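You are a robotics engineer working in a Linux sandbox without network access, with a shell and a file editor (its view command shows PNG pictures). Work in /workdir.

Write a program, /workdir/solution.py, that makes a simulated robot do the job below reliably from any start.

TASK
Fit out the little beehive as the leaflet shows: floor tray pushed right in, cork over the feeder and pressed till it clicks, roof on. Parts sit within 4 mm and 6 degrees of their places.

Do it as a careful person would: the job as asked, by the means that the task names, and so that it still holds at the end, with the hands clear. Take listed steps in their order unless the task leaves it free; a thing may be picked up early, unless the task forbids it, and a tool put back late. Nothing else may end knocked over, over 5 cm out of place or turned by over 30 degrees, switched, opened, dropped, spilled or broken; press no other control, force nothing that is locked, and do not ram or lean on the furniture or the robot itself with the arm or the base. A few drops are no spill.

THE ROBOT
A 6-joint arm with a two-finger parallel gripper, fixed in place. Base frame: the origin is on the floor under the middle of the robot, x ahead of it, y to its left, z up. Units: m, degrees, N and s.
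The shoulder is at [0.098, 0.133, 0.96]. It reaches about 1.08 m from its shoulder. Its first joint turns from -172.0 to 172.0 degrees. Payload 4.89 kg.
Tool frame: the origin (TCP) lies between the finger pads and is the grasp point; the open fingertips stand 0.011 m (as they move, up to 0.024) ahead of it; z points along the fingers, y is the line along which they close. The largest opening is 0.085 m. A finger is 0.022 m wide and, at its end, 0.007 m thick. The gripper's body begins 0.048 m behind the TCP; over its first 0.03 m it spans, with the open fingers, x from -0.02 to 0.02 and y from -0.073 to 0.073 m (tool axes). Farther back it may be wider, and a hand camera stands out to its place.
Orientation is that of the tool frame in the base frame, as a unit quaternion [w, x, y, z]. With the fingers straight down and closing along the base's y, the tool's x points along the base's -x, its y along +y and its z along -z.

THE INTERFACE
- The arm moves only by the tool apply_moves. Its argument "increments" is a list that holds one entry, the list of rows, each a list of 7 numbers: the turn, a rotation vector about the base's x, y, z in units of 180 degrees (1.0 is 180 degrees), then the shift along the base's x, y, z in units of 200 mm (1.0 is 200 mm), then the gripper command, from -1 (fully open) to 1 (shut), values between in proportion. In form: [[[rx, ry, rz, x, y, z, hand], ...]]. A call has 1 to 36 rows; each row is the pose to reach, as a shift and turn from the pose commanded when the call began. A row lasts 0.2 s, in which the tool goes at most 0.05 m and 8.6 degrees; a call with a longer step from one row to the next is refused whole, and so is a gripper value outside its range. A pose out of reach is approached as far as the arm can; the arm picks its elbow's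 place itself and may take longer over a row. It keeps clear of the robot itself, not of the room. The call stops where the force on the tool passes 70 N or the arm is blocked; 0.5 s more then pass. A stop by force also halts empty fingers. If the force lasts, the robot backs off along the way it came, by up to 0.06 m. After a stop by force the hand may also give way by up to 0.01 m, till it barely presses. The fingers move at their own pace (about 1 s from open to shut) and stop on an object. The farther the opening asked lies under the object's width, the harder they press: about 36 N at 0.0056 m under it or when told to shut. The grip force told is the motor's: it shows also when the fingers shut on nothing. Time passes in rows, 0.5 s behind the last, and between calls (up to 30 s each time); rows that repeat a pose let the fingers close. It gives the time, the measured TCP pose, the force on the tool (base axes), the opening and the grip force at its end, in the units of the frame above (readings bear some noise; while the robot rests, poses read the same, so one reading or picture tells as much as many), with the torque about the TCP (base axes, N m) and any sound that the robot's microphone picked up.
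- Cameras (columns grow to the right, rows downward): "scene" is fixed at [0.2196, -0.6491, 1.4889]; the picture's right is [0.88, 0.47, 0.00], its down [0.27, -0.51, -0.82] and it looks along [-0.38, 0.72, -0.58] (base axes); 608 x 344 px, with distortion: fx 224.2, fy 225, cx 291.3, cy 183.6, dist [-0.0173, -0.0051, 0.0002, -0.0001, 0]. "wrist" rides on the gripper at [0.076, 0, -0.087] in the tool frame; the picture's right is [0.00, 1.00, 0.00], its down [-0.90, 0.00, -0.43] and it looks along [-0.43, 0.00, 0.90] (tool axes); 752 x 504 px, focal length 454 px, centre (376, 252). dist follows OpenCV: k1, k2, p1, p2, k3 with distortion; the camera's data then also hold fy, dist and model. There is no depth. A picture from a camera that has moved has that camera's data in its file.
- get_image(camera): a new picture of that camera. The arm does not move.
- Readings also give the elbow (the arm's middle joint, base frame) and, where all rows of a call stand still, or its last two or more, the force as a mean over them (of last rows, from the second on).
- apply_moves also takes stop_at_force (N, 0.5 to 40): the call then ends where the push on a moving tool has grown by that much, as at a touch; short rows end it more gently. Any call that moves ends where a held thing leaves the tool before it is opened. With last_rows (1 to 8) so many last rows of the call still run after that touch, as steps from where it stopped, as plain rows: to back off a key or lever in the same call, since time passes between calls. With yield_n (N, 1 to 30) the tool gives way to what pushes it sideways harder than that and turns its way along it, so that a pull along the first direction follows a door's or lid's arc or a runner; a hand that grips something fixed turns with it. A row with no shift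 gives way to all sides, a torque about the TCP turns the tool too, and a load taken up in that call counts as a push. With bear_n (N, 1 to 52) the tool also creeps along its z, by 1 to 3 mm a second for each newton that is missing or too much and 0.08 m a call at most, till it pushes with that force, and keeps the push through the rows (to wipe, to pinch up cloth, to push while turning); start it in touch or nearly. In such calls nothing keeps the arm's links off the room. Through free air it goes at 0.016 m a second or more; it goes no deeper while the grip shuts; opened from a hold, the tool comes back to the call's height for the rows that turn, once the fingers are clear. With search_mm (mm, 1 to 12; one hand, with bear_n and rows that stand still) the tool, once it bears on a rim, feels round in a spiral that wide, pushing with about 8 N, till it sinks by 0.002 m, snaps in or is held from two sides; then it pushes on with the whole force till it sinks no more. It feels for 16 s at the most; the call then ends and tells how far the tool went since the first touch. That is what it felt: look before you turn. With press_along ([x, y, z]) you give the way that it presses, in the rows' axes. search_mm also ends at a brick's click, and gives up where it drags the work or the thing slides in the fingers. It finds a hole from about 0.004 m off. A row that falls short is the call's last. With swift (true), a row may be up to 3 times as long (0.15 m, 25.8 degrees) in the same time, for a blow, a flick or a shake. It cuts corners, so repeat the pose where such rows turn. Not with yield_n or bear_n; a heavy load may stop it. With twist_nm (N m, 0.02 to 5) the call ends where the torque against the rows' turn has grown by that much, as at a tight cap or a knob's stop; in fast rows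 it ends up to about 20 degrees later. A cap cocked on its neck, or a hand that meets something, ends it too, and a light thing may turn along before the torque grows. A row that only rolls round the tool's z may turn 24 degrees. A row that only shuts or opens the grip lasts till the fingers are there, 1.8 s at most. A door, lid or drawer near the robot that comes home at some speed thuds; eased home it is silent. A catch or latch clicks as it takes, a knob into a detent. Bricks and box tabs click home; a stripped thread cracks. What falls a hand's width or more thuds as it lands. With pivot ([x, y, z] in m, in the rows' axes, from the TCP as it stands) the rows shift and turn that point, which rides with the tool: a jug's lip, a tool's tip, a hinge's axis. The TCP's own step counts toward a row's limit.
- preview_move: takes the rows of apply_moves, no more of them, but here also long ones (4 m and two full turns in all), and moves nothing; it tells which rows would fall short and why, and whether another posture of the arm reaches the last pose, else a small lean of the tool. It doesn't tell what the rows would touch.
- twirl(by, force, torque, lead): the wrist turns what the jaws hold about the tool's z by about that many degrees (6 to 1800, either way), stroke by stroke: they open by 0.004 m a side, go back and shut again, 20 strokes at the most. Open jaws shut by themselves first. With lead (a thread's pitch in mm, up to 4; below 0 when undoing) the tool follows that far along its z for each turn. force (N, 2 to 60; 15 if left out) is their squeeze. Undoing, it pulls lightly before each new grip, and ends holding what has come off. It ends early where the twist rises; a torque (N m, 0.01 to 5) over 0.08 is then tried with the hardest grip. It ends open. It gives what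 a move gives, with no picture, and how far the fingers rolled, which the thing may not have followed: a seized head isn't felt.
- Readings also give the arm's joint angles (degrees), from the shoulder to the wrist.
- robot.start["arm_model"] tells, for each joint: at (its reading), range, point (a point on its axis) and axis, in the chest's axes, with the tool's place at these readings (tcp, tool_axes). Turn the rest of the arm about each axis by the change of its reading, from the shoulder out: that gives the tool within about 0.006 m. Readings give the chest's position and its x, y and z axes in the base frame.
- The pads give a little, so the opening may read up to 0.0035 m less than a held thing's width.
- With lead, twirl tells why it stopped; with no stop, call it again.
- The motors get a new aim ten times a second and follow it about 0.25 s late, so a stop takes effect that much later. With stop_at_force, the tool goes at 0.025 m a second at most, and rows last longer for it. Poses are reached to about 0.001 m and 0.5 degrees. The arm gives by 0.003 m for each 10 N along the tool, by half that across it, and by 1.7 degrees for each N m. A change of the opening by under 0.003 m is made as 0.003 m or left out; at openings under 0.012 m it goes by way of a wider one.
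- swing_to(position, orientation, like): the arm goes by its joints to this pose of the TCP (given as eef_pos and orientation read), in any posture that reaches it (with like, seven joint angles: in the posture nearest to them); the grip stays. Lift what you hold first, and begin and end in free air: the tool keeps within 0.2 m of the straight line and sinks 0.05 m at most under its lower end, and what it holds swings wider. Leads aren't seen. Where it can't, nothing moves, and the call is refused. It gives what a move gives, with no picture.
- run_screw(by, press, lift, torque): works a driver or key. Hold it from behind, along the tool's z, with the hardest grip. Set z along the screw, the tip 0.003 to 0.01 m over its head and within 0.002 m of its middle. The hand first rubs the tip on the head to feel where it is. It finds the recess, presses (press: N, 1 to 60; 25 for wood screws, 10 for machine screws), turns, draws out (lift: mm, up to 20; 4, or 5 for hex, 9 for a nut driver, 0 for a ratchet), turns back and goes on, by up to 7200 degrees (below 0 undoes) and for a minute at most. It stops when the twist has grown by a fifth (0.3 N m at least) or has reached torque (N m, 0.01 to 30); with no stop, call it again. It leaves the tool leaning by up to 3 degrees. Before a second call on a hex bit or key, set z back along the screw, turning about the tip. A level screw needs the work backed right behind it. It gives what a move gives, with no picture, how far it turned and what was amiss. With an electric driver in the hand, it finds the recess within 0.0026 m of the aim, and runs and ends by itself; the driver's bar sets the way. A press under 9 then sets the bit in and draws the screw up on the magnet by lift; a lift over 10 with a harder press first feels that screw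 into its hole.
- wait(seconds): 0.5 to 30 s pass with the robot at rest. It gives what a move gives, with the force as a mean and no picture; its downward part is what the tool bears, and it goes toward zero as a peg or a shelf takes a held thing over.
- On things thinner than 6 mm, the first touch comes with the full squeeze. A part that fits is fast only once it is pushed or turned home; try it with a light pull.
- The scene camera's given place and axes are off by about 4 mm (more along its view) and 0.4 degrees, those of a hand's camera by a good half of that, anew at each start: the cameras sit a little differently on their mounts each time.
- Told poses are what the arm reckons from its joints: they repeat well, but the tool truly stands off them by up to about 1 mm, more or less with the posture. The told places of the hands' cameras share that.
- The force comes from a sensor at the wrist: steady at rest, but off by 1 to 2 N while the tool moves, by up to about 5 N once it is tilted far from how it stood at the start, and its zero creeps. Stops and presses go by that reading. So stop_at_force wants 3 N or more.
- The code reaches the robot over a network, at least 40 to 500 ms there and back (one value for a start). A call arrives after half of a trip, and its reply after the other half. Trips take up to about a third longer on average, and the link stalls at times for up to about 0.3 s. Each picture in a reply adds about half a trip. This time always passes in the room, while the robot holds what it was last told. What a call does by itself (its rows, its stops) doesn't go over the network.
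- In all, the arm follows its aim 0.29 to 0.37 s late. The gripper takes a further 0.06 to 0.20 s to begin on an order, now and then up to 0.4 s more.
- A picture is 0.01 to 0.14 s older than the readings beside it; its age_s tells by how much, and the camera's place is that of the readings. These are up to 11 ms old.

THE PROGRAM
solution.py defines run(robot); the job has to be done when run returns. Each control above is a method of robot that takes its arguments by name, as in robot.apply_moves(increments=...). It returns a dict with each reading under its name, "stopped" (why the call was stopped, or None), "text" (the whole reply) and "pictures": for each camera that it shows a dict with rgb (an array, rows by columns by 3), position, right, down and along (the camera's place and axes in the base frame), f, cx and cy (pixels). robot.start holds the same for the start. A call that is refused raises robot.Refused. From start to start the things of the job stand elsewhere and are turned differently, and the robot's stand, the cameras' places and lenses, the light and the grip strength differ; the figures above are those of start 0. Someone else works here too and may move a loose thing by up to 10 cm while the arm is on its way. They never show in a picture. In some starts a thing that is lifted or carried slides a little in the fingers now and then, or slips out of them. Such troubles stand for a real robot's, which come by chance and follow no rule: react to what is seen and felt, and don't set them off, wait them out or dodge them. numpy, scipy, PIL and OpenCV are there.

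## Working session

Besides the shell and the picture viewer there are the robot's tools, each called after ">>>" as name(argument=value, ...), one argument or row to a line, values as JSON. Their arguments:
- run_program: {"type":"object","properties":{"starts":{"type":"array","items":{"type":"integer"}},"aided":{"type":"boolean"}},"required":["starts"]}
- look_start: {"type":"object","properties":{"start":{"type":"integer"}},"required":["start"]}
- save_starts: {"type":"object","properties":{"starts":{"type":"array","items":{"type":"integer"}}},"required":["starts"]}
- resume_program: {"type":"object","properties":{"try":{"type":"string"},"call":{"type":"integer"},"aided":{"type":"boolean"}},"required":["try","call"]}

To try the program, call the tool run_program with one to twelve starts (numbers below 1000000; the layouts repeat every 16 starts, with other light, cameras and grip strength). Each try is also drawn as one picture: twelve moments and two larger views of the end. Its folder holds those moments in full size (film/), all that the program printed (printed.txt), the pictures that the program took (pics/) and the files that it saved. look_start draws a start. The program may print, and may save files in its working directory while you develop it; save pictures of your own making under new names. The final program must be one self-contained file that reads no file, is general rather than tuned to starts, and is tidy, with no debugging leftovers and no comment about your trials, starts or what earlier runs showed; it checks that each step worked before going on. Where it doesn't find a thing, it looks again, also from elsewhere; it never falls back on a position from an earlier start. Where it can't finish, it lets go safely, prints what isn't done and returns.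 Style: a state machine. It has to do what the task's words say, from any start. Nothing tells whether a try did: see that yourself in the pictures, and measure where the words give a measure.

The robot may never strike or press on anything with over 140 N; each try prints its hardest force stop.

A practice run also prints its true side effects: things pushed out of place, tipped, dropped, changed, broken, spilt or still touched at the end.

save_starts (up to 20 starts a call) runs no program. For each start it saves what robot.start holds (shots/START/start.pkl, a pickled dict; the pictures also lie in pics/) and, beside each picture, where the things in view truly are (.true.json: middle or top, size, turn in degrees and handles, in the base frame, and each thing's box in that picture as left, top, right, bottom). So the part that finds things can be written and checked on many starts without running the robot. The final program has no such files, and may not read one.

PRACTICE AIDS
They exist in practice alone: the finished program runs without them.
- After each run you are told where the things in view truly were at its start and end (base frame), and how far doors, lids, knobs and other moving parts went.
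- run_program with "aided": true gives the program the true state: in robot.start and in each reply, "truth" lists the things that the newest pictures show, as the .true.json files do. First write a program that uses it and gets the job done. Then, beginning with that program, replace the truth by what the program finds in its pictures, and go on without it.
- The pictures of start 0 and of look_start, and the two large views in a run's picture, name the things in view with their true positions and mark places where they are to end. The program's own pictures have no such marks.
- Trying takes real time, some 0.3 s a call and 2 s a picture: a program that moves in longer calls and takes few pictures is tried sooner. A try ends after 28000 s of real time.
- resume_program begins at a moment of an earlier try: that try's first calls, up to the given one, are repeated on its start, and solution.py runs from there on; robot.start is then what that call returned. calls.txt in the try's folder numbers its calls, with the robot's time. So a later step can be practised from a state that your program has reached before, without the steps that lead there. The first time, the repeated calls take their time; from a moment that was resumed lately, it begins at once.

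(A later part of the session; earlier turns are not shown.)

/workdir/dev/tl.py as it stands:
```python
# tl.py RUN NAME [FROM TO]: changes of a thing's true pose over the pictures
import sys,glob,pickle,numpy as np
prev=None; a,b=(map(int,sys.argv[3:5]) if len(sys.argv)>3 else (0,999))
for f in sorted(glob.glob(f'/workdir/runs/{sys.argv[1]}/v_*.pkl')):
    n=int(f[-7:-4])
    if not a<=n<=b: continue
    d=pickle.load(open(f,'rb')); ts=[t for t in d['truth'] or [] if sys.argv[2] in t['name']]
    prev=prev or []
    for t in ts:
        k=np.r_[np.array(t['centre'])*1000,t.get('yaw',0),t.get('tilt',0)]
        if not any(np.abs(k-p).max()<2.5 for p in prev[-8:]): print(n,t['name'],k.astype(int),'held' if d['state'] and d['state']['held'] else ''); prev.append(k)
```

```bash
cd /workdir && cat dev/p2_parts.py dev/p3_view.py
```

```text
# ---------------------------------------------------------------- the parts (mm, origin under the middle)

FRAME_SLOTS = (-89, -53, -17, 19)
GROOVE, FEEDER_BAY, ENTRANCE, FEED_HOLE = 45.0, 80.9, -53.2, 81.0
RACK_SLOTS, RACK_SHEET = (-85, -43, -1, 41), 85
RIM, LEDGE, FLOOR, BOARD_REST = 146, 129, 26, 140


def hive_shape():
    solids = painted("wood", box(both(122), both(68), (0, 8)), box((ENTRANCE - 50, ENTRANCE + 50), (-98, -68), (20, FLOOR)))
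    solids += painted("mesh", box(both(122), both(68), (18, FLOOR)), box((-105, 122), both(56), (8, 18), drawn=False))
    for s in (-1, 1):
        solids += painted("wood", box(both(122), (56 * s, 68 * s), (8, 18)),
                          box((ENTRANCE + 30.8 * s, ENTRANCE + 36 * s), (-73, -68), (FLOOR, 66)),
                          box((ENTRANCE + 26 * s, ENTRANCE + 36 * s), (-76, -73), (FLOOR, 66)))
        solids += [box(both(122), (62 * s, 68 * s), (FLOOR, RIM)),
                   box((116 * s, 122 * s), both(62), (FLOOR, RIM)),
                   box(both(116), (56 * s, 62 * s), (FLOOR, LEDGE), drawn=False),
                   box((110 * s, 116 * s), both(62), (FLOOR, BOARD_REST), drawn=False)]
        for x in FRAME_SLOTS[:3]:
            solids.append(box((x + 11.5, x + 24.5), (56 * s, 62 * s), (LEDGE, 139.5)))
        solids += [box(xs, (56 * s, 62 * s), (LEDGE, 139.5)) for xs in ((-107.7, -100.5), (30.5, 40), (44.3, 107.7))]
    marks = [(np.insert(circle(56.5, 77.5, r), 1, -68, axis=1), -Y) for r in (24, 11.3)]
    for normal, ends in ((-Y, [(-122, -68), (122, -68)]), (Y, [(-122, 68), (122, 68)]),
                         (-X, [(-122, -68), (-122, 68)]), (X, [(122, -68), (122, 68)])):
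        marks.append((np.c_[np.linspace(*ends, 24), np.full(24, FLOOR)], normal))
    return Shape("yellow", solids, 5, marks)


def rack_shape():
    blocks = ((-107.5, -95), (-75, -53), (-33, -11), (9, 31), (51, 81.5), (88.5, 107.5))
    return Shape("cork", [box(both(107.5), both(55), (0, 8))] + [box(b, both(55), (8, 28)) for b in blocks], 6)


HIVE = hive_shape()
RACK = rack_shape()
TRAY = Shape("white", [prism([(-98, -55), (100, -55), (105, -50), (105, 50), (100, 55), (-98, 55)], 2, (0, 3)),
              box((-105, -98), both(40), (0, 27.5))], 4)
GATE = Shape("blue", [box(both(30), (-3, 0), (8, 72)), box(both(4.8), (-24.8, -3), (54.5, 72))]
             + [box(xs, (-3, 0), (0, 8)) for xs in ((-30, -18.2), (-12, -8.3), both(1.8), (8.3, 12), (18.2, 30))], 2.5)
EXCLUDER = Shape("white", [box(both(2), both(55.5), (97, 111)), box(both(2), both(49.5), (0, 6)),
                  box(both(2), (-55.5, -49.5), (0, 97)), box(both(2), (49.5, 55.5), (0, 97))], 3,
                 [(np.linspace((-0.8, y, z), (0.8, y, z), count), normal)
                  for y in both(55.5) for z, count, normal in ((0, 12, np.sign(y) * Y), (111, 24, Z))])
EXCLUDER_ENDS = (EXCLUDER.points[:, 2] > 0.11) & (np.abs(EXCLUDER.tangents[:, 0]) > 0.9)
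FEEDER = Shape("green", [box((24.5 * s, 27.5 * s), both(54.5), (0, 104)) for s in (-1, 1)]
               + [box(both(24.5), (51.5 * s, 54.5 * s), (0, 104)) for s in (-1, 1)]
               + [box(both(24.5), both(4), (3, 104)), box(both(24.5), both(51.5), (0, 3), drawn=False)], 4)
FRAME = Shape("wood", [box(both(9), both(61), (92, 100)), box(both(8), both(41), (0, 6)),
               box(both(8), (-47, -41), (0, 92)), box(both(8), (41, 47), (0, 92)),
               *painted("yellow", box(both(5), both(41), (6, 92), drawn=False))], 3)
BOARD = Shape("wood", [box(both(115), both(61), (0, 6)), prism(circle(0, 0, 11, 16), 2, (6, 21))], 4,
              [(np.c_[circle(FEED_HOLE, 0, 15, 32), np.full(32, 6)], Z)])
CORK = Shape("cork", [prism(circle(0, 0, 20, 32), 2, (7, 19)), prism(circle(0, 0, 14), 2, (0, 7), drawn=False)], 3)
ROOF = Shape("red", [prism([(-88, 30), (-86.5, 25), (86.5, 25), (88, 30), (0, 62)], 0, both(138)),
              box(both(138), both(9.7), (50, 76)), box(both(130), both(76), (0, 25), drawn=False)], 5)
STAND = Shape("cork", [box((2.5 * s, 25 * s), both(32), (0, 26)) for s in (-1, 1)]
              + [box(both(2.5), both(32), (0, 6), drawn=False)], 4)


# ---------------------------------------------------------------- the hand

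WIDEST = 0.085
CAMERA = pose((0.076, 0, -0.087), np.array([[0, 1, 0], [-0.9035, 0, -0.4286], [-0.4286, 0, 0.9035]]).T)


def tip_ahead(opening):
    """How far the fingertips stand ahead of the TCP."""
    return 0.011 + np.sqrt(0.0575 ** 2 - (opening / 2 - 0.0055) ** 2) - 0.044


def outer_link(opening):
    """The two ends (y, z in mm) of a finger's outer link."""
    y = opening / 2 / MM
    return np.array([(y + 25.7, tip_ahead(opening) / MM - 51), (55.3 + 0.16 * y, -63.5 - 0.56 * y)])


def finger_outlines(opening):
    """Corners of convex pieces that cover the fingers, in the tool frame."""
    y, z = opening / 2 / MM, tip_ahead(opening) / MM
    pad = [(y + d, z + e) for d, e in ((0, 0), (7, -2), (0, -38), (13, -9), (13, -38))]
    link = [(y + d, z + e) for d, e in ((2, -38), (14, -38), (30, -50), (30, -62), (2, -62))]
    inner = [(y + 2, z - 46), (y + 14, z - 46), (6, -75), (25, -75)]
    outer = np.vstack([circle(*end, 6.5, 8) for end in outer_link(opening)])
    return [np.array([(x, s * a, e) for x in both(half) for a, e in outline]) * MM
            for s in (-1, 1) for half, outline in ((11, pad), (13, link), (19, inner), (12, outer))]


def pad_shape(opening):
    """The edges of the finger pads, in the tool frame."""
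    y, z = opening / 2 / MM, tip_ahead(opening) / MM
    lines = []
    for s in (-1, 1):
        lines += [((11, s * (y + 1.15), z - 36), (11, s * (y + 1.15), z - 7), X),
                  ((11, s * (y + 6.45), z - 36), (11, s * (y + 6.45), z - 7), X),
                  ((11, s * (y + 2), z - 37.45), (11, s * (y + 6), z - 37.45), X),
                  ((-11, s * y, z - 33), (-11, s * y, z - 7), -s * Y),
                  ((-5, s * y, z), (5, s * y, z), -s * Y)]
    marks = [(np.linspace(a, b, 2 + int(np.linalg.norm(np.subtract(a, b)) / 1.2)), n) for a, b, n in lines]
    return Shape(None, [box(both(1), both(1), (-60, -58))], 5, marks)


def hand_spheres(opening):
    """Spheres (x, y, z, radius) that fill the hand and its camera, in the tool frame; the fingers' come first."""
    y, z = opening / 2 / MM, tip_ahead(opening) / MM
    rows = []
    for s in (-1, 1):
        rows += [(x, s * (y + 3.7), z - d, 3.7) for x in both(7.5) for d in (3.5, 10, 17, 25, 33)]
        rows += [(x, s * (y + out), z - d, r) for x in both(3.5)
                 for out, d, r in ((3.7, 3.5, 3.7), (9.5, 10, 3.8), (8.8, 17, 6), (10, 25, 7.5), (12, 33, 8.5))]
    for s in (-1, 1):
        rows += [(x, s * (y + 10), z - 44, 8) for x in (-11, 0, 11)]
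        rows += [(x, s * a, e, 8) for x in (-5, 5) for a, e in np.linspace(*outer_link(opening), 4)]
        rows += [(0, s * (y / 2 + 8), -64, 19), (0, s * 26, -90, 24)]
    rows += [(0, 0, -68, 20), (0, 0, -95, 33), (0, 0, -125, 39), (0, 0, -160, 42), (0, 0, -195, 42), (0, 0, -260, 43),
             (82, 0, -100, 33), (48, 0, -120, 20)]
    return np.array(rows) * MM


FINGER_SPHERES = 40


# ---------------------------------------------------------------- pictures and edge fitting

class Mount:
    """How the hand camera truly sits, as a correction to its told place, and how firmly that is known."""

    def __init__(self):
        self.error = np.zeros(6)
        self.firmness = np.diag(1 / spread((3, 3, 3, 0.25, 0.25, 0.25)) ** 2)


class View:
    """A picture of the hand camera."""

    def __init__(self, picture, tool, opening, mount):
        self.rgb, self.tool, self.opening, self.mount = picture["rgb"], tool, opening, mount
        axes = np.array([picture["right"], picture["down"], picture["along"]], float).T
        u, _, vt = np.linalg.svd(axes)
        self.told = pose(picture["position"], u @ vt)
        self.f = np.array([picture["f"], picture.get("fy", picture["f"])])
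        self.centre = np.array([picture["cx"], picture["cy"]]) - 0.5
        self.dist = np.array(picture.get("dist", np.zeros(5)), float)
        self.size = np.array(self.rgb.shape[1::-1])
        self.smooth = cv2.GaussianBlur(np.sqrt(self.rgb.astype(np.float32) + 8) * 16, (0, 0), 0.7)
        self.hand, self.shades = self._hand_mask(), {}

    @property
    def camera(self):
        return self.told @ twist(self.mount.error)

    def slopes(self):
        """The blurred picture's gradients: rows, columns, colours, (right, down)."""
        return np.stack(np.gradient(cv2.GaussianBlur(self.smooth, (0, 0), 2.0), axis=(1, 0)), -1)

    def seen_from(self, tool):
        """The same camera with the tool at another pose, to tell what would be in sight from there."""
        view = copy.copy(self)
        view.told, view.tool = tool @ inv(self.tool) @ self.told, tool
        return view

    def _hand_mask(self):
        mask = np.zeros(self.rgb.shape[:2], np.uint8)
        for corners in finger_outlines(self.opening):
            uv = self.project(move(self.tool, corners))[0]
            cv2.fillConvexPoly(mask, cv2.convexHull(uv.astype(np.int32)), 1)
        return cv2.dilate(mask, np.ones((9, 9), np.uint8)) > 0

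    def project(self, points, border=3):
        """Pixels of points in the base frame, and whether they lie in the picture."""
        q = move(inv(self.camera), points)
        xy = q[..., :2] / np.maximum(q[..., 2:], 0.005)
        ahead = q[..., 2] > 0.02
        if self.dist.any():
            k1, k2, p1, p2, k3 = self.dist
            x, y = xy[..., 0], xy[..., 1]
            r = np.minimum(x * x + y * y, 2.0)
            xy = xy * (1 + r * (k1 + r * (k2 + r * k3)))[..., None] + np.stack(
                [2 * p1 * x * y + p2 * (r + 2 * x * x), p1 * (r + 2 * y * y) + 2 * p2 * x * y], -1)
        uv = xy * self.f + self.centre
        return uv, ahead & (uv > border).all(-1) & (uv < self.size - 1 - border).all(-1)

    def pixels(self, points):
        """Rows and columns of points, and whether the camera can see them past the fingers."""
        uv, inside = self.project(points)
        col = np.clip(uv[..., 0] + 0.5, 0, self.size[0] - 1).astype(int)
        row = np.clip(uv[..., 1] + 0.5, 0, self.size[1] - 1).astype(int)
        return row, col, inside & ~self.hand[row, col]

    def rays(self, step):
        """Directions, in the base frame, through the middles of squares of so many pixels; of depth one."""
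        uv = np.stack(np.meshgrid(*(np.arange(n // step) * step + (step - 1) / 2 for n in self.size)), -1)
        K = np.array([[self.f[0], 0, self.centre[0]], [0, self.f[1], self.centre[1]], [0, 0, 1]])
        xy = cv2.undistortPoints(uv.reshape(-1, 1, 2), K, self.dist).reshape(uv.shape)
        return np.insert(xy, 2, 1, axis=2) @ self.camera[:3, :3].T

    def unhidden(self, points, things):
        clear = np.ones(len(points), bool)
        for shape, T in things:
            back = inv(T)
            clear &= ~shape.hides(move(back, points), move(back, self.camera[:3, 3]))
        return clear

    def visible(self, shape, T, others=(), past_hand=False):
        """Indices of the shape's edge points that show in this picture."""
        sight = move(inv(T), self.camera[:3, 3]) - shape.points
        distance = np.linalg.norm(sight, axis=1)
        sight /= distance[:, None]
        a, b = np.sum(sight * shape.left, 1), np.sum(sight * shape.right, 1)
        narrower = np.minimum(a * shape.widths[:, 0], b * shape.widths[:, 1]) * self.f[0] / distance
        points = move(T, shape.points)
        seen = self.project(points)[1] if past_hand else self.pixels(points)[2]
        seen &= (a * b < 0) | shape.sharp & (np.minimum(a, b) > 0.05) & (narrower > 2.5)
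        k = np.flatnonzero(seen & (np.abs(np.sum(sight * shape.tangents, 1)) < 0.999))
        lifted = move(T, shape.points[k] + 0.2 * MM * (shape.left[k] + shape.right[k]))
        return k[self.unhidden(lifted, [(shape, T), *others])]

    def edge_hits(self, shape, T, k, reach):
        """For edge points: their pixels, normals, the offsets to the likeliest picture edge, and the trust in it.

        An edge is trusted as far as one of its sides is plain.
        """
        uv = self.project(move(T, shape.points[k]))[0]
        along = self.project(move(T, shape.points[k] + 0.2 * MM * shape.tangents[k]))[0] - uv
        along /= np.linalg.norm(along, axis=1, keepdims=True) + 1e-9
        normal = np.stack([-along[:, 1], along[:, 0]], 1)
        steps = np.arange(-np.ceil(reach) - 6, np.ceil(reach) + 6.1, 0.5)
        spots = uv[:, None] + steps[None, :, None] * normal[:, None]
        profile = 0
        for side in (-2, -1, 0, 1, 2):
            at = (spots + side * along[:, None]).astype(np.float32)
            profile = profile + cv2.remap(self.smooth, at[..., 0], at[..., 1], cv2.INTER_LINEAR) / 5
        slope = np.linalg.norm(profile[:, 2:] - profile[:, :-2], axis=2)
        before, peak, after = slope[:, 10:-12], slope[:, 11:-11], slope[:, 12:-10]
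        offsets = steps[12:-12] + 0.25 * (before - after) / np.minimum(before - 2 * peak + after, -1e-6)
        busy = cv2.blur(slope, (7, 1))
        plain = 1 / (1 + (np.minimum(busy[:, 3:-19], busy[:, 19:-3]) / 7) ** 2)
        is_peak = (peak >= before) & (peak > after) & (peak > 3.5)
        merit = np.where(is_peak, np.sqrt(np.minimum(peak, 40)) * plain * np.exp(-(offsets / reach) ** 2), 0)
        best = np.arange(len(k)), merit.argmax(1)
        return uv, normal, offsets[best], (merit[best] > 0.5) * plain[best]

    def equations(self, shape, T, k, reach):
        """Weighted least-squares rows that draw the edges onto the picture's: by the thing's twist, by the mount's."""
        _, normal, offset, trust = self.edge_hits(shape, T, k, reach)
        p = shape.points[k]
        to_camera = inv(self.camera) @ T
        q = move(to_camera, p)
        n = normal * self.f / q[:, 2:]
        pull = np.c_[n, -np.sum(n * q[:, :2], 1) / q[:, 2]]
        local = pull @ to_camera[:3, :3]
        weight = np.sqrt(trust / (1 + (offset / (0.25 * reach)) ** 2))
        by_thing = np.c_[local, np.cross(p, local)] * weight[:, None]
        by_mount = -np.c_[pull, np.cross(q, pull)] * weight[:, None]
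        return by_thing, by_mount, offset * weight


ON_TABLE = (50, 50, 0.02, 0.01, 0.01, 30)
FREE = (20, 20, 20, 20, 20, 20)


def spread(sigmas):
    """A pose's uncertainty, from mm and degrees to m and radians."""
    return np.array(sigmas, float) * np.r_[[MM] * 3, [np.pi / 180] * 3]


def fit(views, shape, T, sigmas=ON_TABLE, others=(), reaches=(6, 4, 3, 2, 2, 1.5, 1.5), pivot=np.eye(4), prior=None):
    """Draws the pose T onto the pictures' edges; sigmas tell how far it may stray from the prior, in the pivot's axes."""
    carry = np.kron(np.eye(2), pivot[:3, :3])
    carry[:3, 3:] = np.cross(pivot[:3, 3], np.eye(3)).T @ pivot[:3, :3]
    prior = T if prior is None else prior
    stiff = np.diag(1 / spread(sigmas) ** 2)
    for i, reach in enumerate(reaches):
        if i % 3 == 0:
            seen = [(v, k) for v in views for k in [v.visible(shape, T, others)] if len(k)]
        off = inv(prior @ pivot) @ T @ pivot
        H, g = stiff.copy(), -stiff @ np.r_[off[:3, 3], rotvec(off)]
        for view, k in seen:
            J, _, r = view.equations(shape, T, k, reach)
            J = J @ carry
            H += J.T @ J
            g += J.T @ r
        T = T @ pivot @ twist(np.linalg.solve(H, g)) @ inv(pivot)
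    return twist(np.r_[T[:3, 3], rotvec(T)])


def edge_match(views, shape, T, others=(), among=None):
    """The share of the shape's visible edge points, or of some among them, that lie on a picture edge, and their number."""
    good = total = 0
    for view in views:
        k = view.visible(shape, T, others)
        k = k if among is None else k[among[k]]
        if len(k):
            _, _, offset, trust = view.edge_hits(shape, T, k, 2.0)
            good += np.sum(trust * np.exp(-(offset / 1.1) ** 2))
            total += len(k)
    return good / max(total, 1), total


def own_edges(views, shape, T, rival, others):
    """How well the pictures show those edges that the shape has at the pose T and lacks at a rival pose."""
    own = KDTree(move(rival, shape.points)).query(move(T, shape.points))[0] > 6 * MM
    match, count = edge_match(views, shape, T, others, own)
    return match * count / (count + 20)


def search(views, shape, T, sigmas, others=(), pivot=np.eye(4), keep=5):
    """Fits from the pose T and from the likeliest poses round it; gives the best fit's pose, match and edge count."""
    count = 2500 if keep else 1
    draws = np.random.default_rng(0).normal(size=(count, 6)) * np.linspace(0.15, 1, count)[:, None] ** 0.5
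    steps = np.tile(np.eye(4), (len(draws), 1, 1))
    steps[:, :3, 3], turns = np.split(draws * spread(sigmas), 2, axis=1)
    steps[:, :3, :3] = Rotation.from_rotvec(turns).as_matrix()
    poses, scores = T @ pivot @ steps @ inv(pivot), np.zeros(len(draws))
    for view in views:
        k = view.visible(shape, T, others)
        if len(k):
            k = k[::1 + len(k) // 200]
            normals = view.edge_hits(shape, T, k, 1)[1]
            row, col, seen = view.pixels(shape.points[k] @ poses[:, :3, :3].transpose(0, 2, 1) + poses[:, None, :3, 3])
            across = np.linalg.norm(np.sum(view.slopes[row, col] * normals[:, None], -1), axis=-1)
            scores += np.sum(np.sqrt(np.minimum(across, 12)) * seen, 1)
    starts, corners = [T], shape.cage[::1 + len(shape.cage) // 12]
    for start in poses[np.argsort(-scores)[:60]]:
        if len(starts) <= keep and all(np.abs(move(start, corners) - move(s, corners)).max() > 2.5 * MM for s in starts):
            starts.append(start)
    fits = [fit(views, shape, start, sigmas, others, (8, 5, 4, 3, 2, 2, 1.5, 1.5), pivot, T) for start in starts]
    found = [(F, *edge_match(views, shape, F, others)) for F in fits]
    return max(found, key=lambda f: f[1] * f[2] ** 0.3 * (1.03 if f is found[0] else 1))


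def calibrate(mount, views, things):
    """Fits the camera's mount to the open finger pads and to things (shape, pose) on the table; gives their poses."""
    pads, things = pad_shape(views[0].opening), [(shape, levelled(T)) for shape, T in things]
    stiff, prior = np.tile(1 / spread(ON_TABLE) ** 2, 1 + len(things)), mount.error
    for reach in (4, 3, 3, 2, 2, 1.5, 1.5, 1.5):
        H, g = np.diag(stiff), np.zeros(len(stiff))
        H[:6, :6], g[:6] = mount.firmness, mount.firmness @ (prior - mount.error)
        for view in views:
            for i, (shape, T) in enumerate(things):
                k = view.visible(shape, T, things[:i] + things[i + 1:])
                if len(k):
                    by_thing, by_mount, r = view.equations(shape, T, k, reach)
                    J, at = np.c_[by_mount, by_thing], np.r_[0:6, 6 + 6 * i:12 + 6 * i]
                    H[np.ix_(at, at)] += J.T @ J
                    g[at] += J.T @ r
            _, J, r = view.equations(pads, view.tool, view.visible(pads, view.tool, past_hand=True), reach + 1)
            H[:6, :6] += J.T @ J / len(views)
            g[:6] += J.T @ r / len(views)
        step = np.linalg.solve(H, g).reshape(-1, 6)
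        mount.error = mount.error + step[0]
        things = [(shape, T @ twist(s)) for (shape, T), s in zip(things, step[1:])]
    mount.firmness = np.linalg.inv(np.linalg.inv(H)[:6, :6])
    return [T for _, T in things]


def line_up(mount, views):
    """A first guess of the mount: the shift that puts the finger pads' edges on the strongest edges in the pictures."""
    view, pads = views[0], pad_shape(views[0].opening)
    mean = cv2.GaussianBlur(np.mean([v.smooth.mean(-1) for v in views], 0), (0, 0), 1.5)
    slopes = np.stack(np.gradient(mean)[::-1], -1)
    k = view.visible(pads, view.tool, past_hand=True)
    normals, points = view.edge_hits(pads, view.tool, k, 1)[1], move(view.tool, pads.points[k])
    shifts = np.array(list(itertools.product(np.arange(-6, 6.1, 0.5) * MM, repeat=3)))
    uv = view.project(points - (shifts @ view.camera[:3, :3].T)[:, None])[0]
    col, row = np.clip(uv + 0.5, 0, view.size - 1).astype(int).transpose(2, 0, 1)
    mount.error = mount.error + np.r_[shifts[np.sqrt(np.abs(np.sum(slopes[row, col] * normals, -1))).sum(1).argmax()], 0, 0, 0]
```

```bash
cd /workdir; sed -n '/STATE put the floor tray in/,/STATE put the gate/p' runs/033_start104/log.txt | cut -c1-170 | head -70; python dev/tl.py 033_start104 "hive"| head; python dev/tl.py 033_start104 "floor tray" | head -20
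```

```text
#41 v15 t114 STATE put the floor tray in
#41 v15 t114 grasp floor tray [-101.5 0.0 30.0|127.3 127.3 0.0] 0 [-0.    0.    0.09]
#44 v16 t121 refit floor tray [0.5 -0.2 -0.4|0.0 -0.0 0.1] 0.8593 145
#47 v16 t127 settle 2 [0.163 0.554 0.363]
#48 v17 t127 near 0.8073 117
#50 v17 t132 grip floor tray 0.0072 27.8 [-0.2   0.55  0.51]
#50 v17 t132 draw out [0.0 0.0 25.0|0.0 0.0 0.0]
#52 v18 t135 hold floor tray 0.809 69 [0.3 -0.5 -0.2|-0.1 -0.2 -0.2]
#52 v18 t135 sight 0
#54 v19 t145 hold floor tray 0.7924 69 [0.4 -0.1 -0.1|-0.0 -0.1 -0.3]
#54 v19 t145 refit hive [0.0 0.0 0.0|-0.0 -0.0 -0.0] 0 0
#55 v19 t147 settle 0 [0.203 0.356 0.339]
#56 v19 t152 tray in [-76.6 0.0 0.3|-0.0 -0.1 -0.1]
#57 v19 t155 sight 0
#59 v20 t157 hold floor tray 0.8171 70 [0.5 0.0 0.1|0.0 0.0 -0.4]
#59 v20 t157 refit hive [0.0 0.0 0.0|-0.0 -0.0 -0.0] 0 0
#60 v20 t159 settle 0 [0.417 0.52  0.207]
#61 v20 t164 tray in [-74.1 -0.1 -1.6|0.1 0.0 0.1]
#62 v20 t168 sight 0
#64 v21 t172 hold floor tray 0.7921 69 [0.3 -0.4 -0.1|-0.0 -0.1 -0.4]
#64 v21 t172 refit hive [0.0 0.0 0.0|-0.0 -0.0 -0.0] 0 0
#65 v21 t174 settle 0 [0.267 0.37  0.334]
#66 v21 t179 tray in [-72.0 -0.2 2.7|0.0 -0.0 0.0]
#67 v21 t182 sight 0
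#69 v22 t187 hold floor tray 0.806 70 [0.4 -0.0 -0.0|0.0 -0.0 -0.4]
#69 v22 t187 refit hive [0.0 0.0 0.0|-0.0 -0.0 -0.0] 0 0
#71 v22 t191 settle 1 [0.343 0.242 0.272]
#72 v22 t196 tray in [-68.1 1.0 -0.4|0.1 -0.1 0.1]
#73 v22 t199 sight 0
#75 v23 t204 hold floor tray 0.8073 69 [0.2 -0.2 -0.1|-0.0 -0.1 -0.3]
#75 v23 t204 refit hive [0.0 0.0 0.0|-0.0 -0.0 -0.0] 0 0
#76 v23 t206 settle 0 [0.231 0.369 0.408]
#77 v23 t211 tray in [-65.5 -1.5 0.8|-0.0 -0.0 -0.2]
#78 v23 t215 TROUBLE the floor tray doesn't go into its slot
#81 v23 t226 settle 0 [0.108 0.254 0.17 ]
#84 v23 t236 STATE put the floor tray in
#94 v27 t263 refit crown board [0.0 -0.7 0.2|0.0 -0.0 0.1] 0.8505 791
#94 v27 t263 refit feeder [0.0 0.2 -0.2|0.0 0.0 -0.1] 0.7393 643
#94 v27 t263 anyhow floor tray 1.459 [336.4 322.7 740.4|-0.2 0.1 163.6] 0.7406 811 1.506 8.437e-05
#94 v27 t263 proof 1.459 [336.4 322.7 740.4|-0.2 0.1 163.6] 0.7406 811 1.506 8.437e-05
#100 v30 t290 refit crown board [-0.1 -0.0 -0.0|0.0 -0.0 0.0] 0.8235 1292
#100 v30 t290 refit feeder [0.1 0.1 -0.0|0.0 -0.0 0.0] 0.7077 805
#100 v30 t290 anyhow floor tray 2.034 [336.5 322.8 740.3|-0.0 0.5 163.6] 0.7289 1412 2.65 -8.177e-05
#100 v30 t290 proof 2.034 [336.5 322.8 740.3|-0.0 0.5 163.6] 0.7289 1412 2.65 -8.177e-05
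#100 v30 t290 found floor tray [336.5 322.8 740.3|-0.0 0.5 163.6]
#104 v32 t324 refit hive [5.5 -12.2 0.3|-0.0 0.0 -2.0] 0.3514 1147
#110 v35 t339 refit roof [-0.0 0.3 -0.2|0.0 0.0 -0.0] 0.7088 554
#110 v35 t339 refit crown board [-0.0 0.0 0.0|-0.0 0.0 0.0] 0.8051 328
#110 v35 t339 refit rack [-0.5 -0.9 0.4|-0.2 0.1 -0.2] 0.6498 208
#110 v35 t339 refit gate holder [-0.8 1.2 0.5|0.3 0.0 -0.4] 0.5052 101
#110 v35 t339 anyhow hive 0.986 [601.5 256.8 739.9|-0.0 -0.1 63.3] 0.741 1506 0.5283 -0.0003051
#110 v35 t339 proof 0.986 [601.5 256.8 739.9|-0.0 -0.1 63.3] 0.741 1506 0.5283 -0.0003051
#116 v38 t376 refit roof [-0.3 -0.0 -0.3|-0.0 0.0 0.0] 0.7048 887
#116 v38 t376 refit crown board [0.0 -0.2 -0.1|-0.0 -0.0 0.0] 0.8118 615
#116 v38 t376 refit floor tray [0.1 0.2 -0.1|-0.3 -0.1 0.1] 0.6977 615
#116 v38 t376 refit rack [0.2 -0.1 -0.1|0.0 -0.0 0.1] 0.7243 497
#116 v38 t376 refit gate holder [-0.6 1.2 0.5|0.3 0.0 -0.2] 0.5066 99
#116 v38 t376 anyhow hive 1.146 [601.4 256.7 739.7|0.0 -0.1 63.3] 0.7425 3259 0.8259 -0.0004305
#116 v38 t376 proof 1.146 [601.4 256.7 739.7|0.0 -0.1 63.3] 0.7425 3259 0.8259 -0.0004305
#116 v38 t376 found hive [601.4 256.7 739.7|0.0 -0.1 63.3]
#116 v38 t376 grasp floor tray [-101.5 0.0 30.0|127.3 127.3 0.0] 0 [0.   0.   0.09]
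#119 v39 t412 refit floor tray [0.2 -0.7 -0.5|-0.0 0.0 -0.1] 0.8632 144
#120 v39 t415 settle 0 [0.025 0.541 0.093]
#121 v40 t415 near 0.8351 118
#123 v40 t420 grip floor tray 0.0068 28.2 [-0.01  0.33  0.8 ]
#123 v40 t420 draw out [0.0 0.0 25.0|0.0 0.0 0.0]
#125 v41 t423 hold floor tray 0.7863 69 [0.6 -0.4 -0.0|-0.0 -0.1 0.0]
#125 v41 t423 sight 0
#127 v42 t431 hold floor tray 0.7949 70 [-0.1 0.3 0.2|0.0 0.1 0.0]
#127 v42 t431 refit hive [0.0 0.0 0.0|0.0 0.0 0.0] 0 0
0 hive body [ 512  167  813 -130    0] 
0 hive roof [839  64 778 -43   0] 
12 hive body [ 513  166  836 -130    1] held
13 hive body [573 194 813  65   0] 
16 hive body [610 240 813  65   0] 
21 hive body [612 244 813  65   0] held
23 hive body [613 248 813  64   0] held
114 hive roof [840  64 803 -43   0] held
115 hive roof [601 257 952  63   0] held
116 hive roof [600 257 908  63   0] 
0 floor tray [335 323 754 163   0] 
18 floor tray [335 322 779 164   0] held
19 floor tray [456 -21 763  66   1] held
42 floor tray [491  39 764  63   0] held
43 floor tray [558 174 763  63   0] held
45 floor tray [590 235 762  63   0] 
```

```bash
cd /workdir && sed -n '/STATE put the roof/,$p' runs/033_start109/log.txt | cut -c1-170 | head -90;  python dev/tl.py 033_start109 "roof" | head -20
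```

```text
#327 v93 t712 STATE put the roof on
#327 v93 t712 grasp roof [0.0 0.0 85.3|0.0 180.0 0.0] 0 [ 0.   -0.    0.09]
#330 v94 t719 refit roof [-1.4 0.8 -0.1|-0.0 -0.0 0.0] 0.7361 178
#331 v94 t721 settle 0 [0.124 0.303 0.146]
#332 v95 t721 near 0.778 149
#334 v95 t725 grip roof 0.0199 30.2 [ 0.16 -1.    0.55]
#334 v95 t725 draw out [0.0 0.0 25.0|0.0 0.0 0.0]
#336 v96 t727 hold roof 0.7849 95 [-0.0 0.2 0.4|0.3 0.1 -0.0]
#336 v96 t727 sight 0
#338 v97 t736 hold roof 0.7596 97 [0.0 0.2 0.2|0.3 0.1 -0.1]
#338 v97 t736 refit hive [0.0 0.0 0.0|0.0 -0.0 0.0] 0 0
#339 v97 t737 settle 0 [0.319 0.292 0.696]
#340 v97 t741 lowered roof [-0.5 0.2 0.3|-0.2 0.1 0.1]
#345 v98 t750 refit hive [5.1 3.3 -0.4|-0.0 0.0 0.1] 0.8683 54
#345 v98 t750 refit roof [6.1 2.9 0.3|-0.1 0.2 -0.0] 0.8406 266
#345 v98 t750 sits roof True [6.1 2.9 0.3|-0.1 0.2 -0.0]
#345 v98 t750 STATE put the roof on
#345 v98 t750 grasp roof [0.0 0.0 85.3|0.0 180.0 0.0] 0 [ 0.   -0.    0.09]
#348 v99 t755 refit roof [0.4 0.3 -0.0|-0.4 0.1 -0.0] 0.7461 178
#349 v99 t757 settle 0 [0.213 0.096 0.047]
#350 v100 t757 near 0.7737 147
#352 v100 t761 grip roof 0.0199 29.8 [0.41 0.35 0.01]
#352 v100 t761 draw out [0.0 0.0 50.0|0.0 0.0 0.0]
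#354 v101 t764 hold roof 0.773 96 [-0.0 0.2 -0.2|-0.1 -0.0 0.0]
#354 v101 t764 sight 0
#356 v102 t767 hold roof 0.7748 95 [0.0 0.1 -0.5|-0.4 -0.0 0.0]
#356 v102 t767 refit hive [0.0 0.0 0.0|0.0 0.0 0.0] 0 0
#359 v102 t771 settle 2 [0.311 0.448 0.738]
#360 v102 t774 lowered roof [0.3 0.6 15.3|-0.0 -0.2 -0.0]
#361 v102 t775 sight 0
#362 v103 t775 hold roof 0.6214 97 [0.0 0.0 -0.5|-0.2 -0.1 0.3]
#362 v103 t775 slid roof 0.7742 94 [0.0 -0.0 -0.9|-0.2 -0.6 0.3]
#362 v103 t775 refit hive [0.0 0.0 0.0|0.0 0.0 0.0] 0 0
#369 v103 t785 settle 6 [0.536 0.212 0.507]
#370 v103 t787 lowered roof [0.4 0.2 16.1|-0.2 -0.4 -0.2]
#371 v103 t788 sight 0
#372 v104 t788 hold roof 0.7267 93 [-0.0 0.1 0.9|-0.0 -0.3 0.0]
#372 v104 t788 slid roof 0.7769 93 [-0.0 0.2 0.9|0.0 -0.5 -0.0]
#372 v104 t788 slid roof 0.817 93 [0.0 -0.2 0.9|-0.3 -0.5 -0.1]
#372 v104 t788 refit hive [0.0 0.0 0.0|0.0 0.0 0.0] 0 0
#373 v104 t790 settle 0 [0.414 0.153 0.369]
#374 v104 t792 lowered roof [-1.4 -2.0 16.5|0.0 0.1 0.1]
#375 v104 t794 sight 0
#376 v105 t794 hold roof 0.8227 95 [-0.0 -0.0 -0.1|0.1 0.0 0.0]
#376 v105 t794 refit hive [0.0 0.0 0.0|0.0 0.0 0.0] 0 0
#377 v105 t796 settle 0 [0.107 0.125 0.874]
#378 v105 t798 lowered roof [2.4 2.3 5.6|-0.0 -0.2 -0.1]
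#379 v105 t800 sight 0
#380 v106 t800 hold roof 0.4064 91 [-0.0 0.1 0.0|-0.1 -0.1 0.4]
#380 v106 t800 slid roof 0.8023 91 [0.0 0.3 -0.3|0.0 -2.0 -0.0]
#380 v106 t800 slid roof 0.8032 91 [-0.0 0.3 -0.4|0.1 -2.0 -0.1]
#380 v106 t800 refit hive [0.0 0.0 0.0|0.0 0.0 0.0] 0 0
#382 v106 t803 settle 1 [0.336 0.187 0.304]
#383 v106 t806 lowered roof [-2.2 1.9 14.4|0.3 -0.1 -0.2]
#384 v106 t807 sight 0
#385 v107 t807 hold roof 0.4329 91 [0.0 -0.0 0.0|0.0 -0.0 0.0]
#385 v107 t807 slid roof 0.8226 93 [-0.0 -0.3 0.2|-0.2 -2.6 0.1]
#385 v107 t807 refit hive [0.0 0.0 0.0|0.0 0.0 0.0] 0 0
#386 v107 t809 settle 0 [0.263 0.286 0.316]
#387 v107 t812 lowered roof [2.9 -0.3 13.7|0.1 -0.1 -0.2]
#388 v107 t813 sight 0
#389 v108 t813 hold roof 0.8221 94 [0.0 0.2 -0.2|-0.2 -0.0 -0.0]
#389 v108 t813 refit hive [0.0 0.0 0.0|0.0 0.0 0.0] 0 0
#394 v108 t820 settle 4 [0.679 0.172 0.448]
#395 v108 t823 lowered roof [-0.2 3.8 7.3|0.2 -0.1 -0.0]
#396 v108 t825 sight 0
#397 v109 t825 hold roof 0.3778 92 [-0.0 0.0 0.0|-0.1 -0.0 0.3]
#397 v109 t825 slid roof 0.811 93 [0.0 0.1 -0.3|0.0 -2.9 -0.1]
#397 v109 t825 slid roof 0.8137 93 [0.0 0.2 -0.3|0.1 -3.0 -0.1]
#397 v109 t825 refit hive [0.0 0.0 0.0|0.0 0.0 0.0] 0 0
#399 v109 t828 settle 1 [0.432 0.06  0.085]
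#400 v109 t830 lowered roof [1.6 -3.5 16.6|0.1 0.0 0.1]
#401 v109 t832 sight 0
#402 v110 t832 hold roof 0.784 96 [-0.0 0.2 0.2|0.3 -0.0 -0.0]
#402 v110 t832 refit hive [0.0 0.0 0.0|0.0 0.0 0.0] 0 0
#403 v110 t834 settle 0 [0.415 0.163 0.292]
#404 v110 t836 lowered roof [-5.0 -0.3 15.4|-0.2 -0.1 -0.1]
#405 v110 t837 sight 0
#406 v111 t837 hold roof 0.5659 95 [-0.0 -0.1 0.3|-0.0 -0.3 0.2]
#406 v111 t837 slid roof 0.8206 93 [0.0 0.4 0.3|0.3 -0.9 0.1]
#406 v111 t837 slid roof 0.8358 92 [-0.0 -0.2 0.2|-0.1 -1.0 0.1]
#406 v111 t837 STATE put the roof on
#406 v111 t837 sight 0
#407 v112 t837 hold roof 0.849 92 [-0.0 -0.0 0.1|-0.0 -0.0 0.0]
#407 v112 t837 refit hive [0.0 0.0 0.0|0.0 0.0 0.0] 0 0
#408 v112 t840 settle 0 [0.182 0.043 0.826]
#409 v112 t842 lowered roof [0.9 0.4 14.6|0.2 -0.2 -0.2]
#410 v112 t844 sight 0
#411 v113 t844 hold roof 0.7728 93 [0.0 0.0 -0.2|0.0 -0.2 -0.1]
#411 v113 t844 refit hive [0.0 0.0 0.0|0.0 0.0 0.0] 0 0
0 hive roof [923  43 778 -55   0] 
96 hive roof [923  43 803 -55   0] held
97 hive roof [ 540  319  953 -100    0] held
98 hive roof [ 541  319  908 -100    0] 
101 hive roof [ 540  319  957 -100    0] held
102 hive roof [ 538  326  952 -100    1] held
```

```bash
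cd /workdir && cat dev/p6_things.py
```

```text
# ---------------------------------------------------------------- the things and the ways to hold them

UPRIGHT = np.eye(4)
FACE_DOWN, ON_BACK = resting(GATE, turn(X, 68)), resting(GATE, turn(X, -90))


class Grasp:
    """A way to hold a thing: where the closed fingertips stand (mm), the line of closing, and where the hand is."""

    def __init__(self, tip, closing, body, width, opening, cost=0.0):
        self.width, self.opening, self.cost = width * MM, opening * MM, cost
        self.loosened = min(max(width + 5.5, 15), opening) * MM
        z, y = -unit(body), unit(closing)
        self.pose = self.entry = pose(np.array(tip) * MM - z * tip_ahead(self.width), np.array([np.cross(y, z), y, z]).T)

    def askew(self, axis, degrees):
        """The same grasp, come to at an angle about this axis: the closing fingers turn the thing into line."""
        grasp, tip = copy.copy(self), shift(*move(self.pose, (0, 0, tip_ahead(self.width) - 8 * MM)))
        grasp.entry, grasp.cost = tip @ turn(axis, degrees) @ inv(tip) @ self.pose, self.cost + abs(degrees) / 12
        return grasp

    def held_at(self, T):
        """The like grasp with the hand at the pose T of the thing's frame."""
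        grasp = copy.copy(self)
        grasp.pose = grasp.entry = T
        return grasp

    def moved(self, T, cost=0.0):
        """The like grasp at another place of the thing."""
        grasp = copy.copy(self)
        grasp.pose, grasp.entry, grasp.cost = T @ self.pose, T @ self.entry, self.cost + cost
        return grasp

    def clears_table(self, T):
        """Whether the open hand is clear of the table when the thing has the pose T over it."""
        spheres = hand_spheres(self.opening)
        return (move(T @ self.pose, spheres[:, :3])[:, 2] > spheres[:, 3]).all()


class Lay:
    """A way to lay a thing on the table.

    How it comes to rest, the grasps to use, the poses in which it may be let go, and the lay to follow, if any.
    """

    def __init__(self, shape, rest, grasps, releases=None, then=None):
        centring = shift(*-move(rest, shape.middle)[:2])
        self.rest, self.grasps, self.then = centring @ resting(shape, rest), grasps, then
        self.releases = [centring @ resting(shape, T) for T in releases or [rest]]


def propped(shape, rest, angles):
    """Poses on one edge, from which the shape falls into the pose rest."""
    corners = move(rest, shape.corners)
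    edges = [(shift(*(out * (corners @ out).max())), np.cross(Z, out)) for out in (X, -X, Y, -Y)]
    return [edge @ turn(axis, angle) @ inv(edge) @ resting(shape, rest) for angle in angles for edge, axis in edges]


def from_above(x, y, z, closing, width, opening, leans=(0, 15, 30, 42, 52), cost=0.0, inset=0.0):
    """Grasps down to the height z, upright or leaning, with the camera on either side.

    Leaning fingers are set farther in by the inset, to keep their lower corners over the place.
    """
    side = np.cross(closing, Z)
    return [Grasp((x, y, z + 11 * np.sin(abs(a))) - side * inset * np.sin(a), s * np.array(closing),
                  Z * np.cos(a) + side * np.sin(a), width, opening, cost + abs(a))
            for a in np.radians(sorted({*leans, *(-a for a in leans)})) for s in (1, -1)]


def all_round(z, width, opening, step, leans):
    return [g for a in np.radians(np.arange(0, 180, step))
            for g in from_above(0, 0, z, (np.cos(a), np.sin(a), 0), width, opening, leans, inset=9)]


def edge_grasps(ys, zs, width, opening, depth=14):
    """Grasps across x on the four edges of a slab that spans these ys and zs (mm)."""
    grasps, halves = [], np.array([ys[1] - ys[0], zs[1] - zs[0]]) / 2
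    for quarter in range(4):
        along, out = np.roll(halves, quarter)
        T = at_mm(0, np.mean(ys), np.mean(zs)) @ turn(X, 90 * quarter)
        grasps += [g.moved(T) for y in np.array((-1, -0.5, 0, 0.5, 1)) * (along - 12)
                   for g in from_above(0, y, out - depth, X, width, opening, (0, 22, 45, 62), 0.5 + abs(y) / 80, 9)]
    return grasps


def frame_lug_grasps():
    """Grasps on the ends of a frame's top bar, from one of its faces."""
    grasps = [Grasp((11 * np.sin(abs(a)) - 7, 48.5 + 11 * np.cos(a) - 20 * min(np.sin(a), 0), 96), s * Z,
                    X * np.cos(a) + Y * np.sin(a), 8, 21, 1 + abs(a)) for a in np.radians((0, 20, 35, 50, -12)) for s in (1, -1)]
    grasps += [g.askew(Y, a) for g in grasps for a in (-20, 20)]
    upturned = shift(z=0.096) @ turn(X, 180) @ shift(z=-0.096)
    return [g.moved(A @ B) for g in grasps for A in (UPRIGHT, turn(Z, 180)) for B in (UPRIGHT, upturned)]


def lug_grasps():
    """Grasps on the gate's lug, with the hand leaning from the gate's top toward its front."""
    return [Grasp((0, -16 + 2.5 * np.sin(a), 59), s * X, Z * np.cos(a) - Y * np.sin(a), 10, 30, abs(a - 0.7))
            for a in np.radians((22, 30, 36, 42, 48, 55)) for s in (1, -1)]


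def sheet_grasps():
    """Grasps on the excluder's top, best a little off its middle so that both its upper corners are in sight."""
    grasps = [g for y in (-7, 7, -21, 21, -36, 36) for g in from_above(0, y, 95, X, 4, 20)]
    return [g.moved(UPRIGHT, abs(move(inv(g.pose), (0, 0, 0.095))[0] - 0.007) / 0.03) for g in grasps]


def with_skews(grasps, angles):
    """These grasps, and the same come to with the hand tipped toward one finger; a thick bar stays askew in them."""
    skews = [g.askew(g.pose[:3, 0], s * a) for a in angles for s in (1, -1) for g in grasps if g.cost < 1.4]
    return grasps + [g.held_at(g.entry) if g.width > 9 * MM else g for g in skews]


def side_grasps():
    """Grasps on the gate's two sides, from its back."""
    bodies = [Y * np.cos(a) + Z * np.sin(a) for a in np.radians(np.r_[-36:12:4, 12:81:8])]
    return [Grasp((0, -1.5, z) - 9 * body, s * X, body, 60, opening, 0.02 * abs(58 - z) + (80 - opening) / 20)
            for body in bodies for s in (1, -1) for z in (58, 46, 66) for opening in (80, 70)]


def end_grasps():
    """Grasps on the gate's two ends: square to its plate, or level when it lies face down."""
    bodies = [Y * np.cos(a) + X * np.sin(a) for a in np.radians(np.arange(-70, 71, 10))]
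    square = [Grasp((x, -1.5, 36) - 8 * body, s * Z, body, 72, 85, 1 + abs(x) / 40)
              for body in bodies for s in (1, -1) for x in (-16, -8, 0, 8, 16)]
    middle = move(FACE_DOWN, GATE.corners)[:, 1].min() / MM + 38
    level = [g for x in (0, -6, 6) for g in from_above(x, middle, 1.3, Y, 76, 85, (0, 15, 22, 28, 32, 36, 42), 1.5 + abs(x) / 30)]
    return square + [g.moved(inv(FACE_DOWN)) for g in level]


def skewed_grasps():
    """Grasps on the gate's sides, for when it lies face down and the hand can't come square to it."""
    return [g.askew(FACE_DOWN[2, :3], a) for g in side_grasps() if g.opening > 0.075 for a in (-24, -16, -8, 8, 16, 24)]


@functools.cache
def lays_of(shape):
    """The ways to lay a thing anew when it lies so that none of its grasps can be had, the most direct first."""
    if shape is GATE:
        plate = [g.moved(at_mm(0, -1.5, 0) @ turn(Z, 90)) for g in edge_grasps(both(30), (0, 72), 3, 18)]
        lug = [g.moved(at_mm(0, 0, 63) @ turn(X, 90)) for g in from_above(0, 0, 6, X, 10, 26, inset=9)]
        anyhow = with_skews(lug + plate, (20,)) + side_grasps() + end_grasps()
        back = Lay(GATE, ON_BACK, side_grasps(), [shift(y=-6 * MM) @ turn(X, -a) for a in (32, 24, 17)])
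        return [back, Lay(GATE, FACE_DOWN, side_grasps() + skewed_grasps() + end_grasps(), [turn(X, a) for a in (69, 77, 85)], back),
                Lay(GATE, ON_BACK, anyhow, propped(GATE, ON_BACK, (15, 35, 55))),
                Lay(GATE, FACE_DOWN, anyhow, propped(GATE, turn(X, 90), (35, 55)), back)]
    if shape is FRAME:
        anyhow = with_skews(edge_grasps(both(47), (0, 100), 17, 33), (14, 28)) + frame_lug_grasps()
        standing = Lay(FRAME, UPRIGHT, anyhow)
        return [standing, Lay(FRAME, turn(Y, 90), anyhow, [turn(Y, 90)] + propped(FRAME, turn(Y, 90), (35, 55)), standing)]
    if shape is FEEDER:
        across = edge_grasps(both(54.5), (0, 104), 55, 76, 24) + from_above(0, 0, 84, Y, 8, 32, inset=13)
        standing = Lay(FEEDER, UPRIGHT, across)
        return [standing, Lay(FEEDER, turn(X, 90), across, then=standing)]
    if shape is CORK:
        rim = [g.moved(shift(z=0.013) @ turn(g.pose[:3, 1], 90) @ shift(z=-0.013)) for g in all_round(5, 40, 62, 15, (0, 20))]
        upturned = [g.moved(shift(z=0.019) @ turn(X, 180)) for g in all_round(1.5, 40, 62, 15, (0, 20, 35, 44))]
        faces = [Grasp((*spoke * 8, 9.5), s * Z, (*spoke, 0), 19, 32, 1) for spoke in circle(0, 0, 1, 24) for s in (1, -1)]
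        across = all_round(3, 40, 62, 15, (0, 20, 35, 48)) + rim + upturned + with_skews(faces, (20,))
        standing = Lay(CORK, UPRIGHT, across, [turn(X, a) for a in (0, 20, 40, 55)])
        return [standing, Lay(CORK, turn(X, 90), across, then=standing)]
    if shape is BOARD:
        return [Lay(BOARD, UPRIGHT, all_round(7.5, 22, 44, 22.5, (0, 15, 30, 45)))]
    if shape is TRAY:
        return [Lay(TRAY, UPRIGHT, [g for y in (0, -25, 25) for g in from_above(-101.5, y, 5.5, X, 7, 26, cost=abs(y) / 30)])]
    if shape is ROOF:
        return [Lay(ROOF, UPRIGHT, [g for x in (0, -30, 30) for g in from_above(x, 0, 61, Y, 20, 42, cost=abs(x) / 20)])]
    return []


class Thing:
    """A thing of the job: what it looks like, how it may lie and be held, and where it is."""

    def __init__(self, name, shape, blot, grasps=(), rests=(UPRIGHT,), alike=1, play=(1, 6, 1)):
        self.name, self.shape, self.blot, self.grasps, self.rests = name, shape, blot, grasps, rests
        self.play = np.array([5, 0.6, 5, *play])
        self.turns = [turn(Z, 360 * i / alike) for i in range(alike)]
        self.centre = blot.middle if shape in (GATE, CORK, BOARD) else shape.middle
        self.pose = self.holder = self.seat = None
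        self.lost, self.haunts, self.lays = False, [], lays_of(shape)

    @property
    def body(self):
        return self.shape, self.pose

    @property
    def middle(self):
        return move(self.pose, self.shape.middle)

    def flips(self):
        """Quarter and half turns after which the thing takes up much the same room."""
        size = self.shape.high - self.shape.low
        turns = [R for R in Rotation.create_group("O").as_matrix() if np.allclose(np.abs(R @ size), size, rtol=0.25)]
        return self.distinct(shift(*self.centre) @ pose(R=R) @ shift(*-self.centre) for R in turns)

    def telltales(self):
        """Which edge points tell the flips apart, by standing out where one of them has nothing."""
        return np.max([self.shape.depth(move(flip, self.shape.points)) for flip in self.flips], 0) > 6 * MM

    def distinct(self, poses):
        """The poses, without those in which the thing would look the same as in an earlier one."""
        kept, marks = [], np.c_[self.centre + 0.035 * np.eye(3), np.ones(3)].T
        for T in poses:
            if not kept or np.abs((np.array(kept)[:, None] - T @ np.array(self.turns)) @ marks).max((2, 3)).min() > 0.012:
                kept.append(T)
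        return kept


def outline_of(*solids):
    return [Solid(np.vstack([s.corners for s in solids]) / MM)]


def kit():
    """The things of the job, in the order in which they are easiest to find."""
    gate_rests = [FACE_DOWN, ON_BACK, resting(GATE, turn(X, 90)), shift(z=6 * MM)]
    gate_rests += [resting(GATE, turn(X, 84) @ turn(Z, a)) for a in (-50, -28, 28, 50)]
    things = [
        Thing("hive", HIVE, Blot("yellow", [box(both(122), both(68), (FLOOR, RIM))], 18),
              [g for y in both(62) for g in from_above(0, y, 110, Y, 12, 40, (0, 15))]),
        Thing("roof", ROOF, Blot("red", outline_of(*ROOF.solids[:2]), 20),
              [g for x in (0, -20, 20) for g in from_above(x, 0, 61, Y, 20, 42, cost=abs(x) / 20)], alike=2),
        Thing("crown board", BOARD, Blot("wood", BOARD.solids[:1], 18),
              [g for closing, cost in ((X, 0), (Y, 0.6)) for g in from_above(0, 0, 7.5, closing, 22, 44, (0, 15, 30), cost)], play=(1, 6, 6)),
        Thing("floor tray", TRAY, Blot("white", outline_of(*TRAY.solids), 18),
              from_above(-101.5, 0, 5.5, X, 7, 26, (0, 15, 30)), play=(0.1, 6, 0.3)),
        Thing("feeder", FEEDER, Blot("green", outline_of(*FEEDER.solids), 14),
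              from_above(0, 0, 82, Y, 8, 32, (0, 15)), alike=2),
        Thing("rack", RACK, None),
        Thing("gate", GATE, Blot("blue", [box(both(30), (-3, 0), (0, 72))], 10), lug_grasps(), gate_rests),
        Thing("gate holder", STAND, Blot("cork", outline_of(*STAND.solids), 10), alike=2),
        Thing("cork", CORK, Blot("cork", [prism(circle(0, 0, 20, 12), 2, (7, 19))], 8),
              all_round(8.5, 40, 62, 15, (0, 15, 25, 32, 40)), alike=12),
        Thing("excluder", EXCLUDER, None, with_skews(sheet_grasps(), (14, 28)), alike=2)]
    bar_grasps = [g for z in (87, 90.5, 94) for y in (0, -24, 24)
                  for g in from_above(0, y, z, X, 18, 29, (0, 15, 30, 42), (z - 87) / 40 + abs(y) / 30)]
    things += [Thing(f"frame {i + 1}", FRAME, None, with_skews(bar_grasps, (14, 28)), alike=2) for i in range(4)]
    return {thing.name: thing for thing in things}
```

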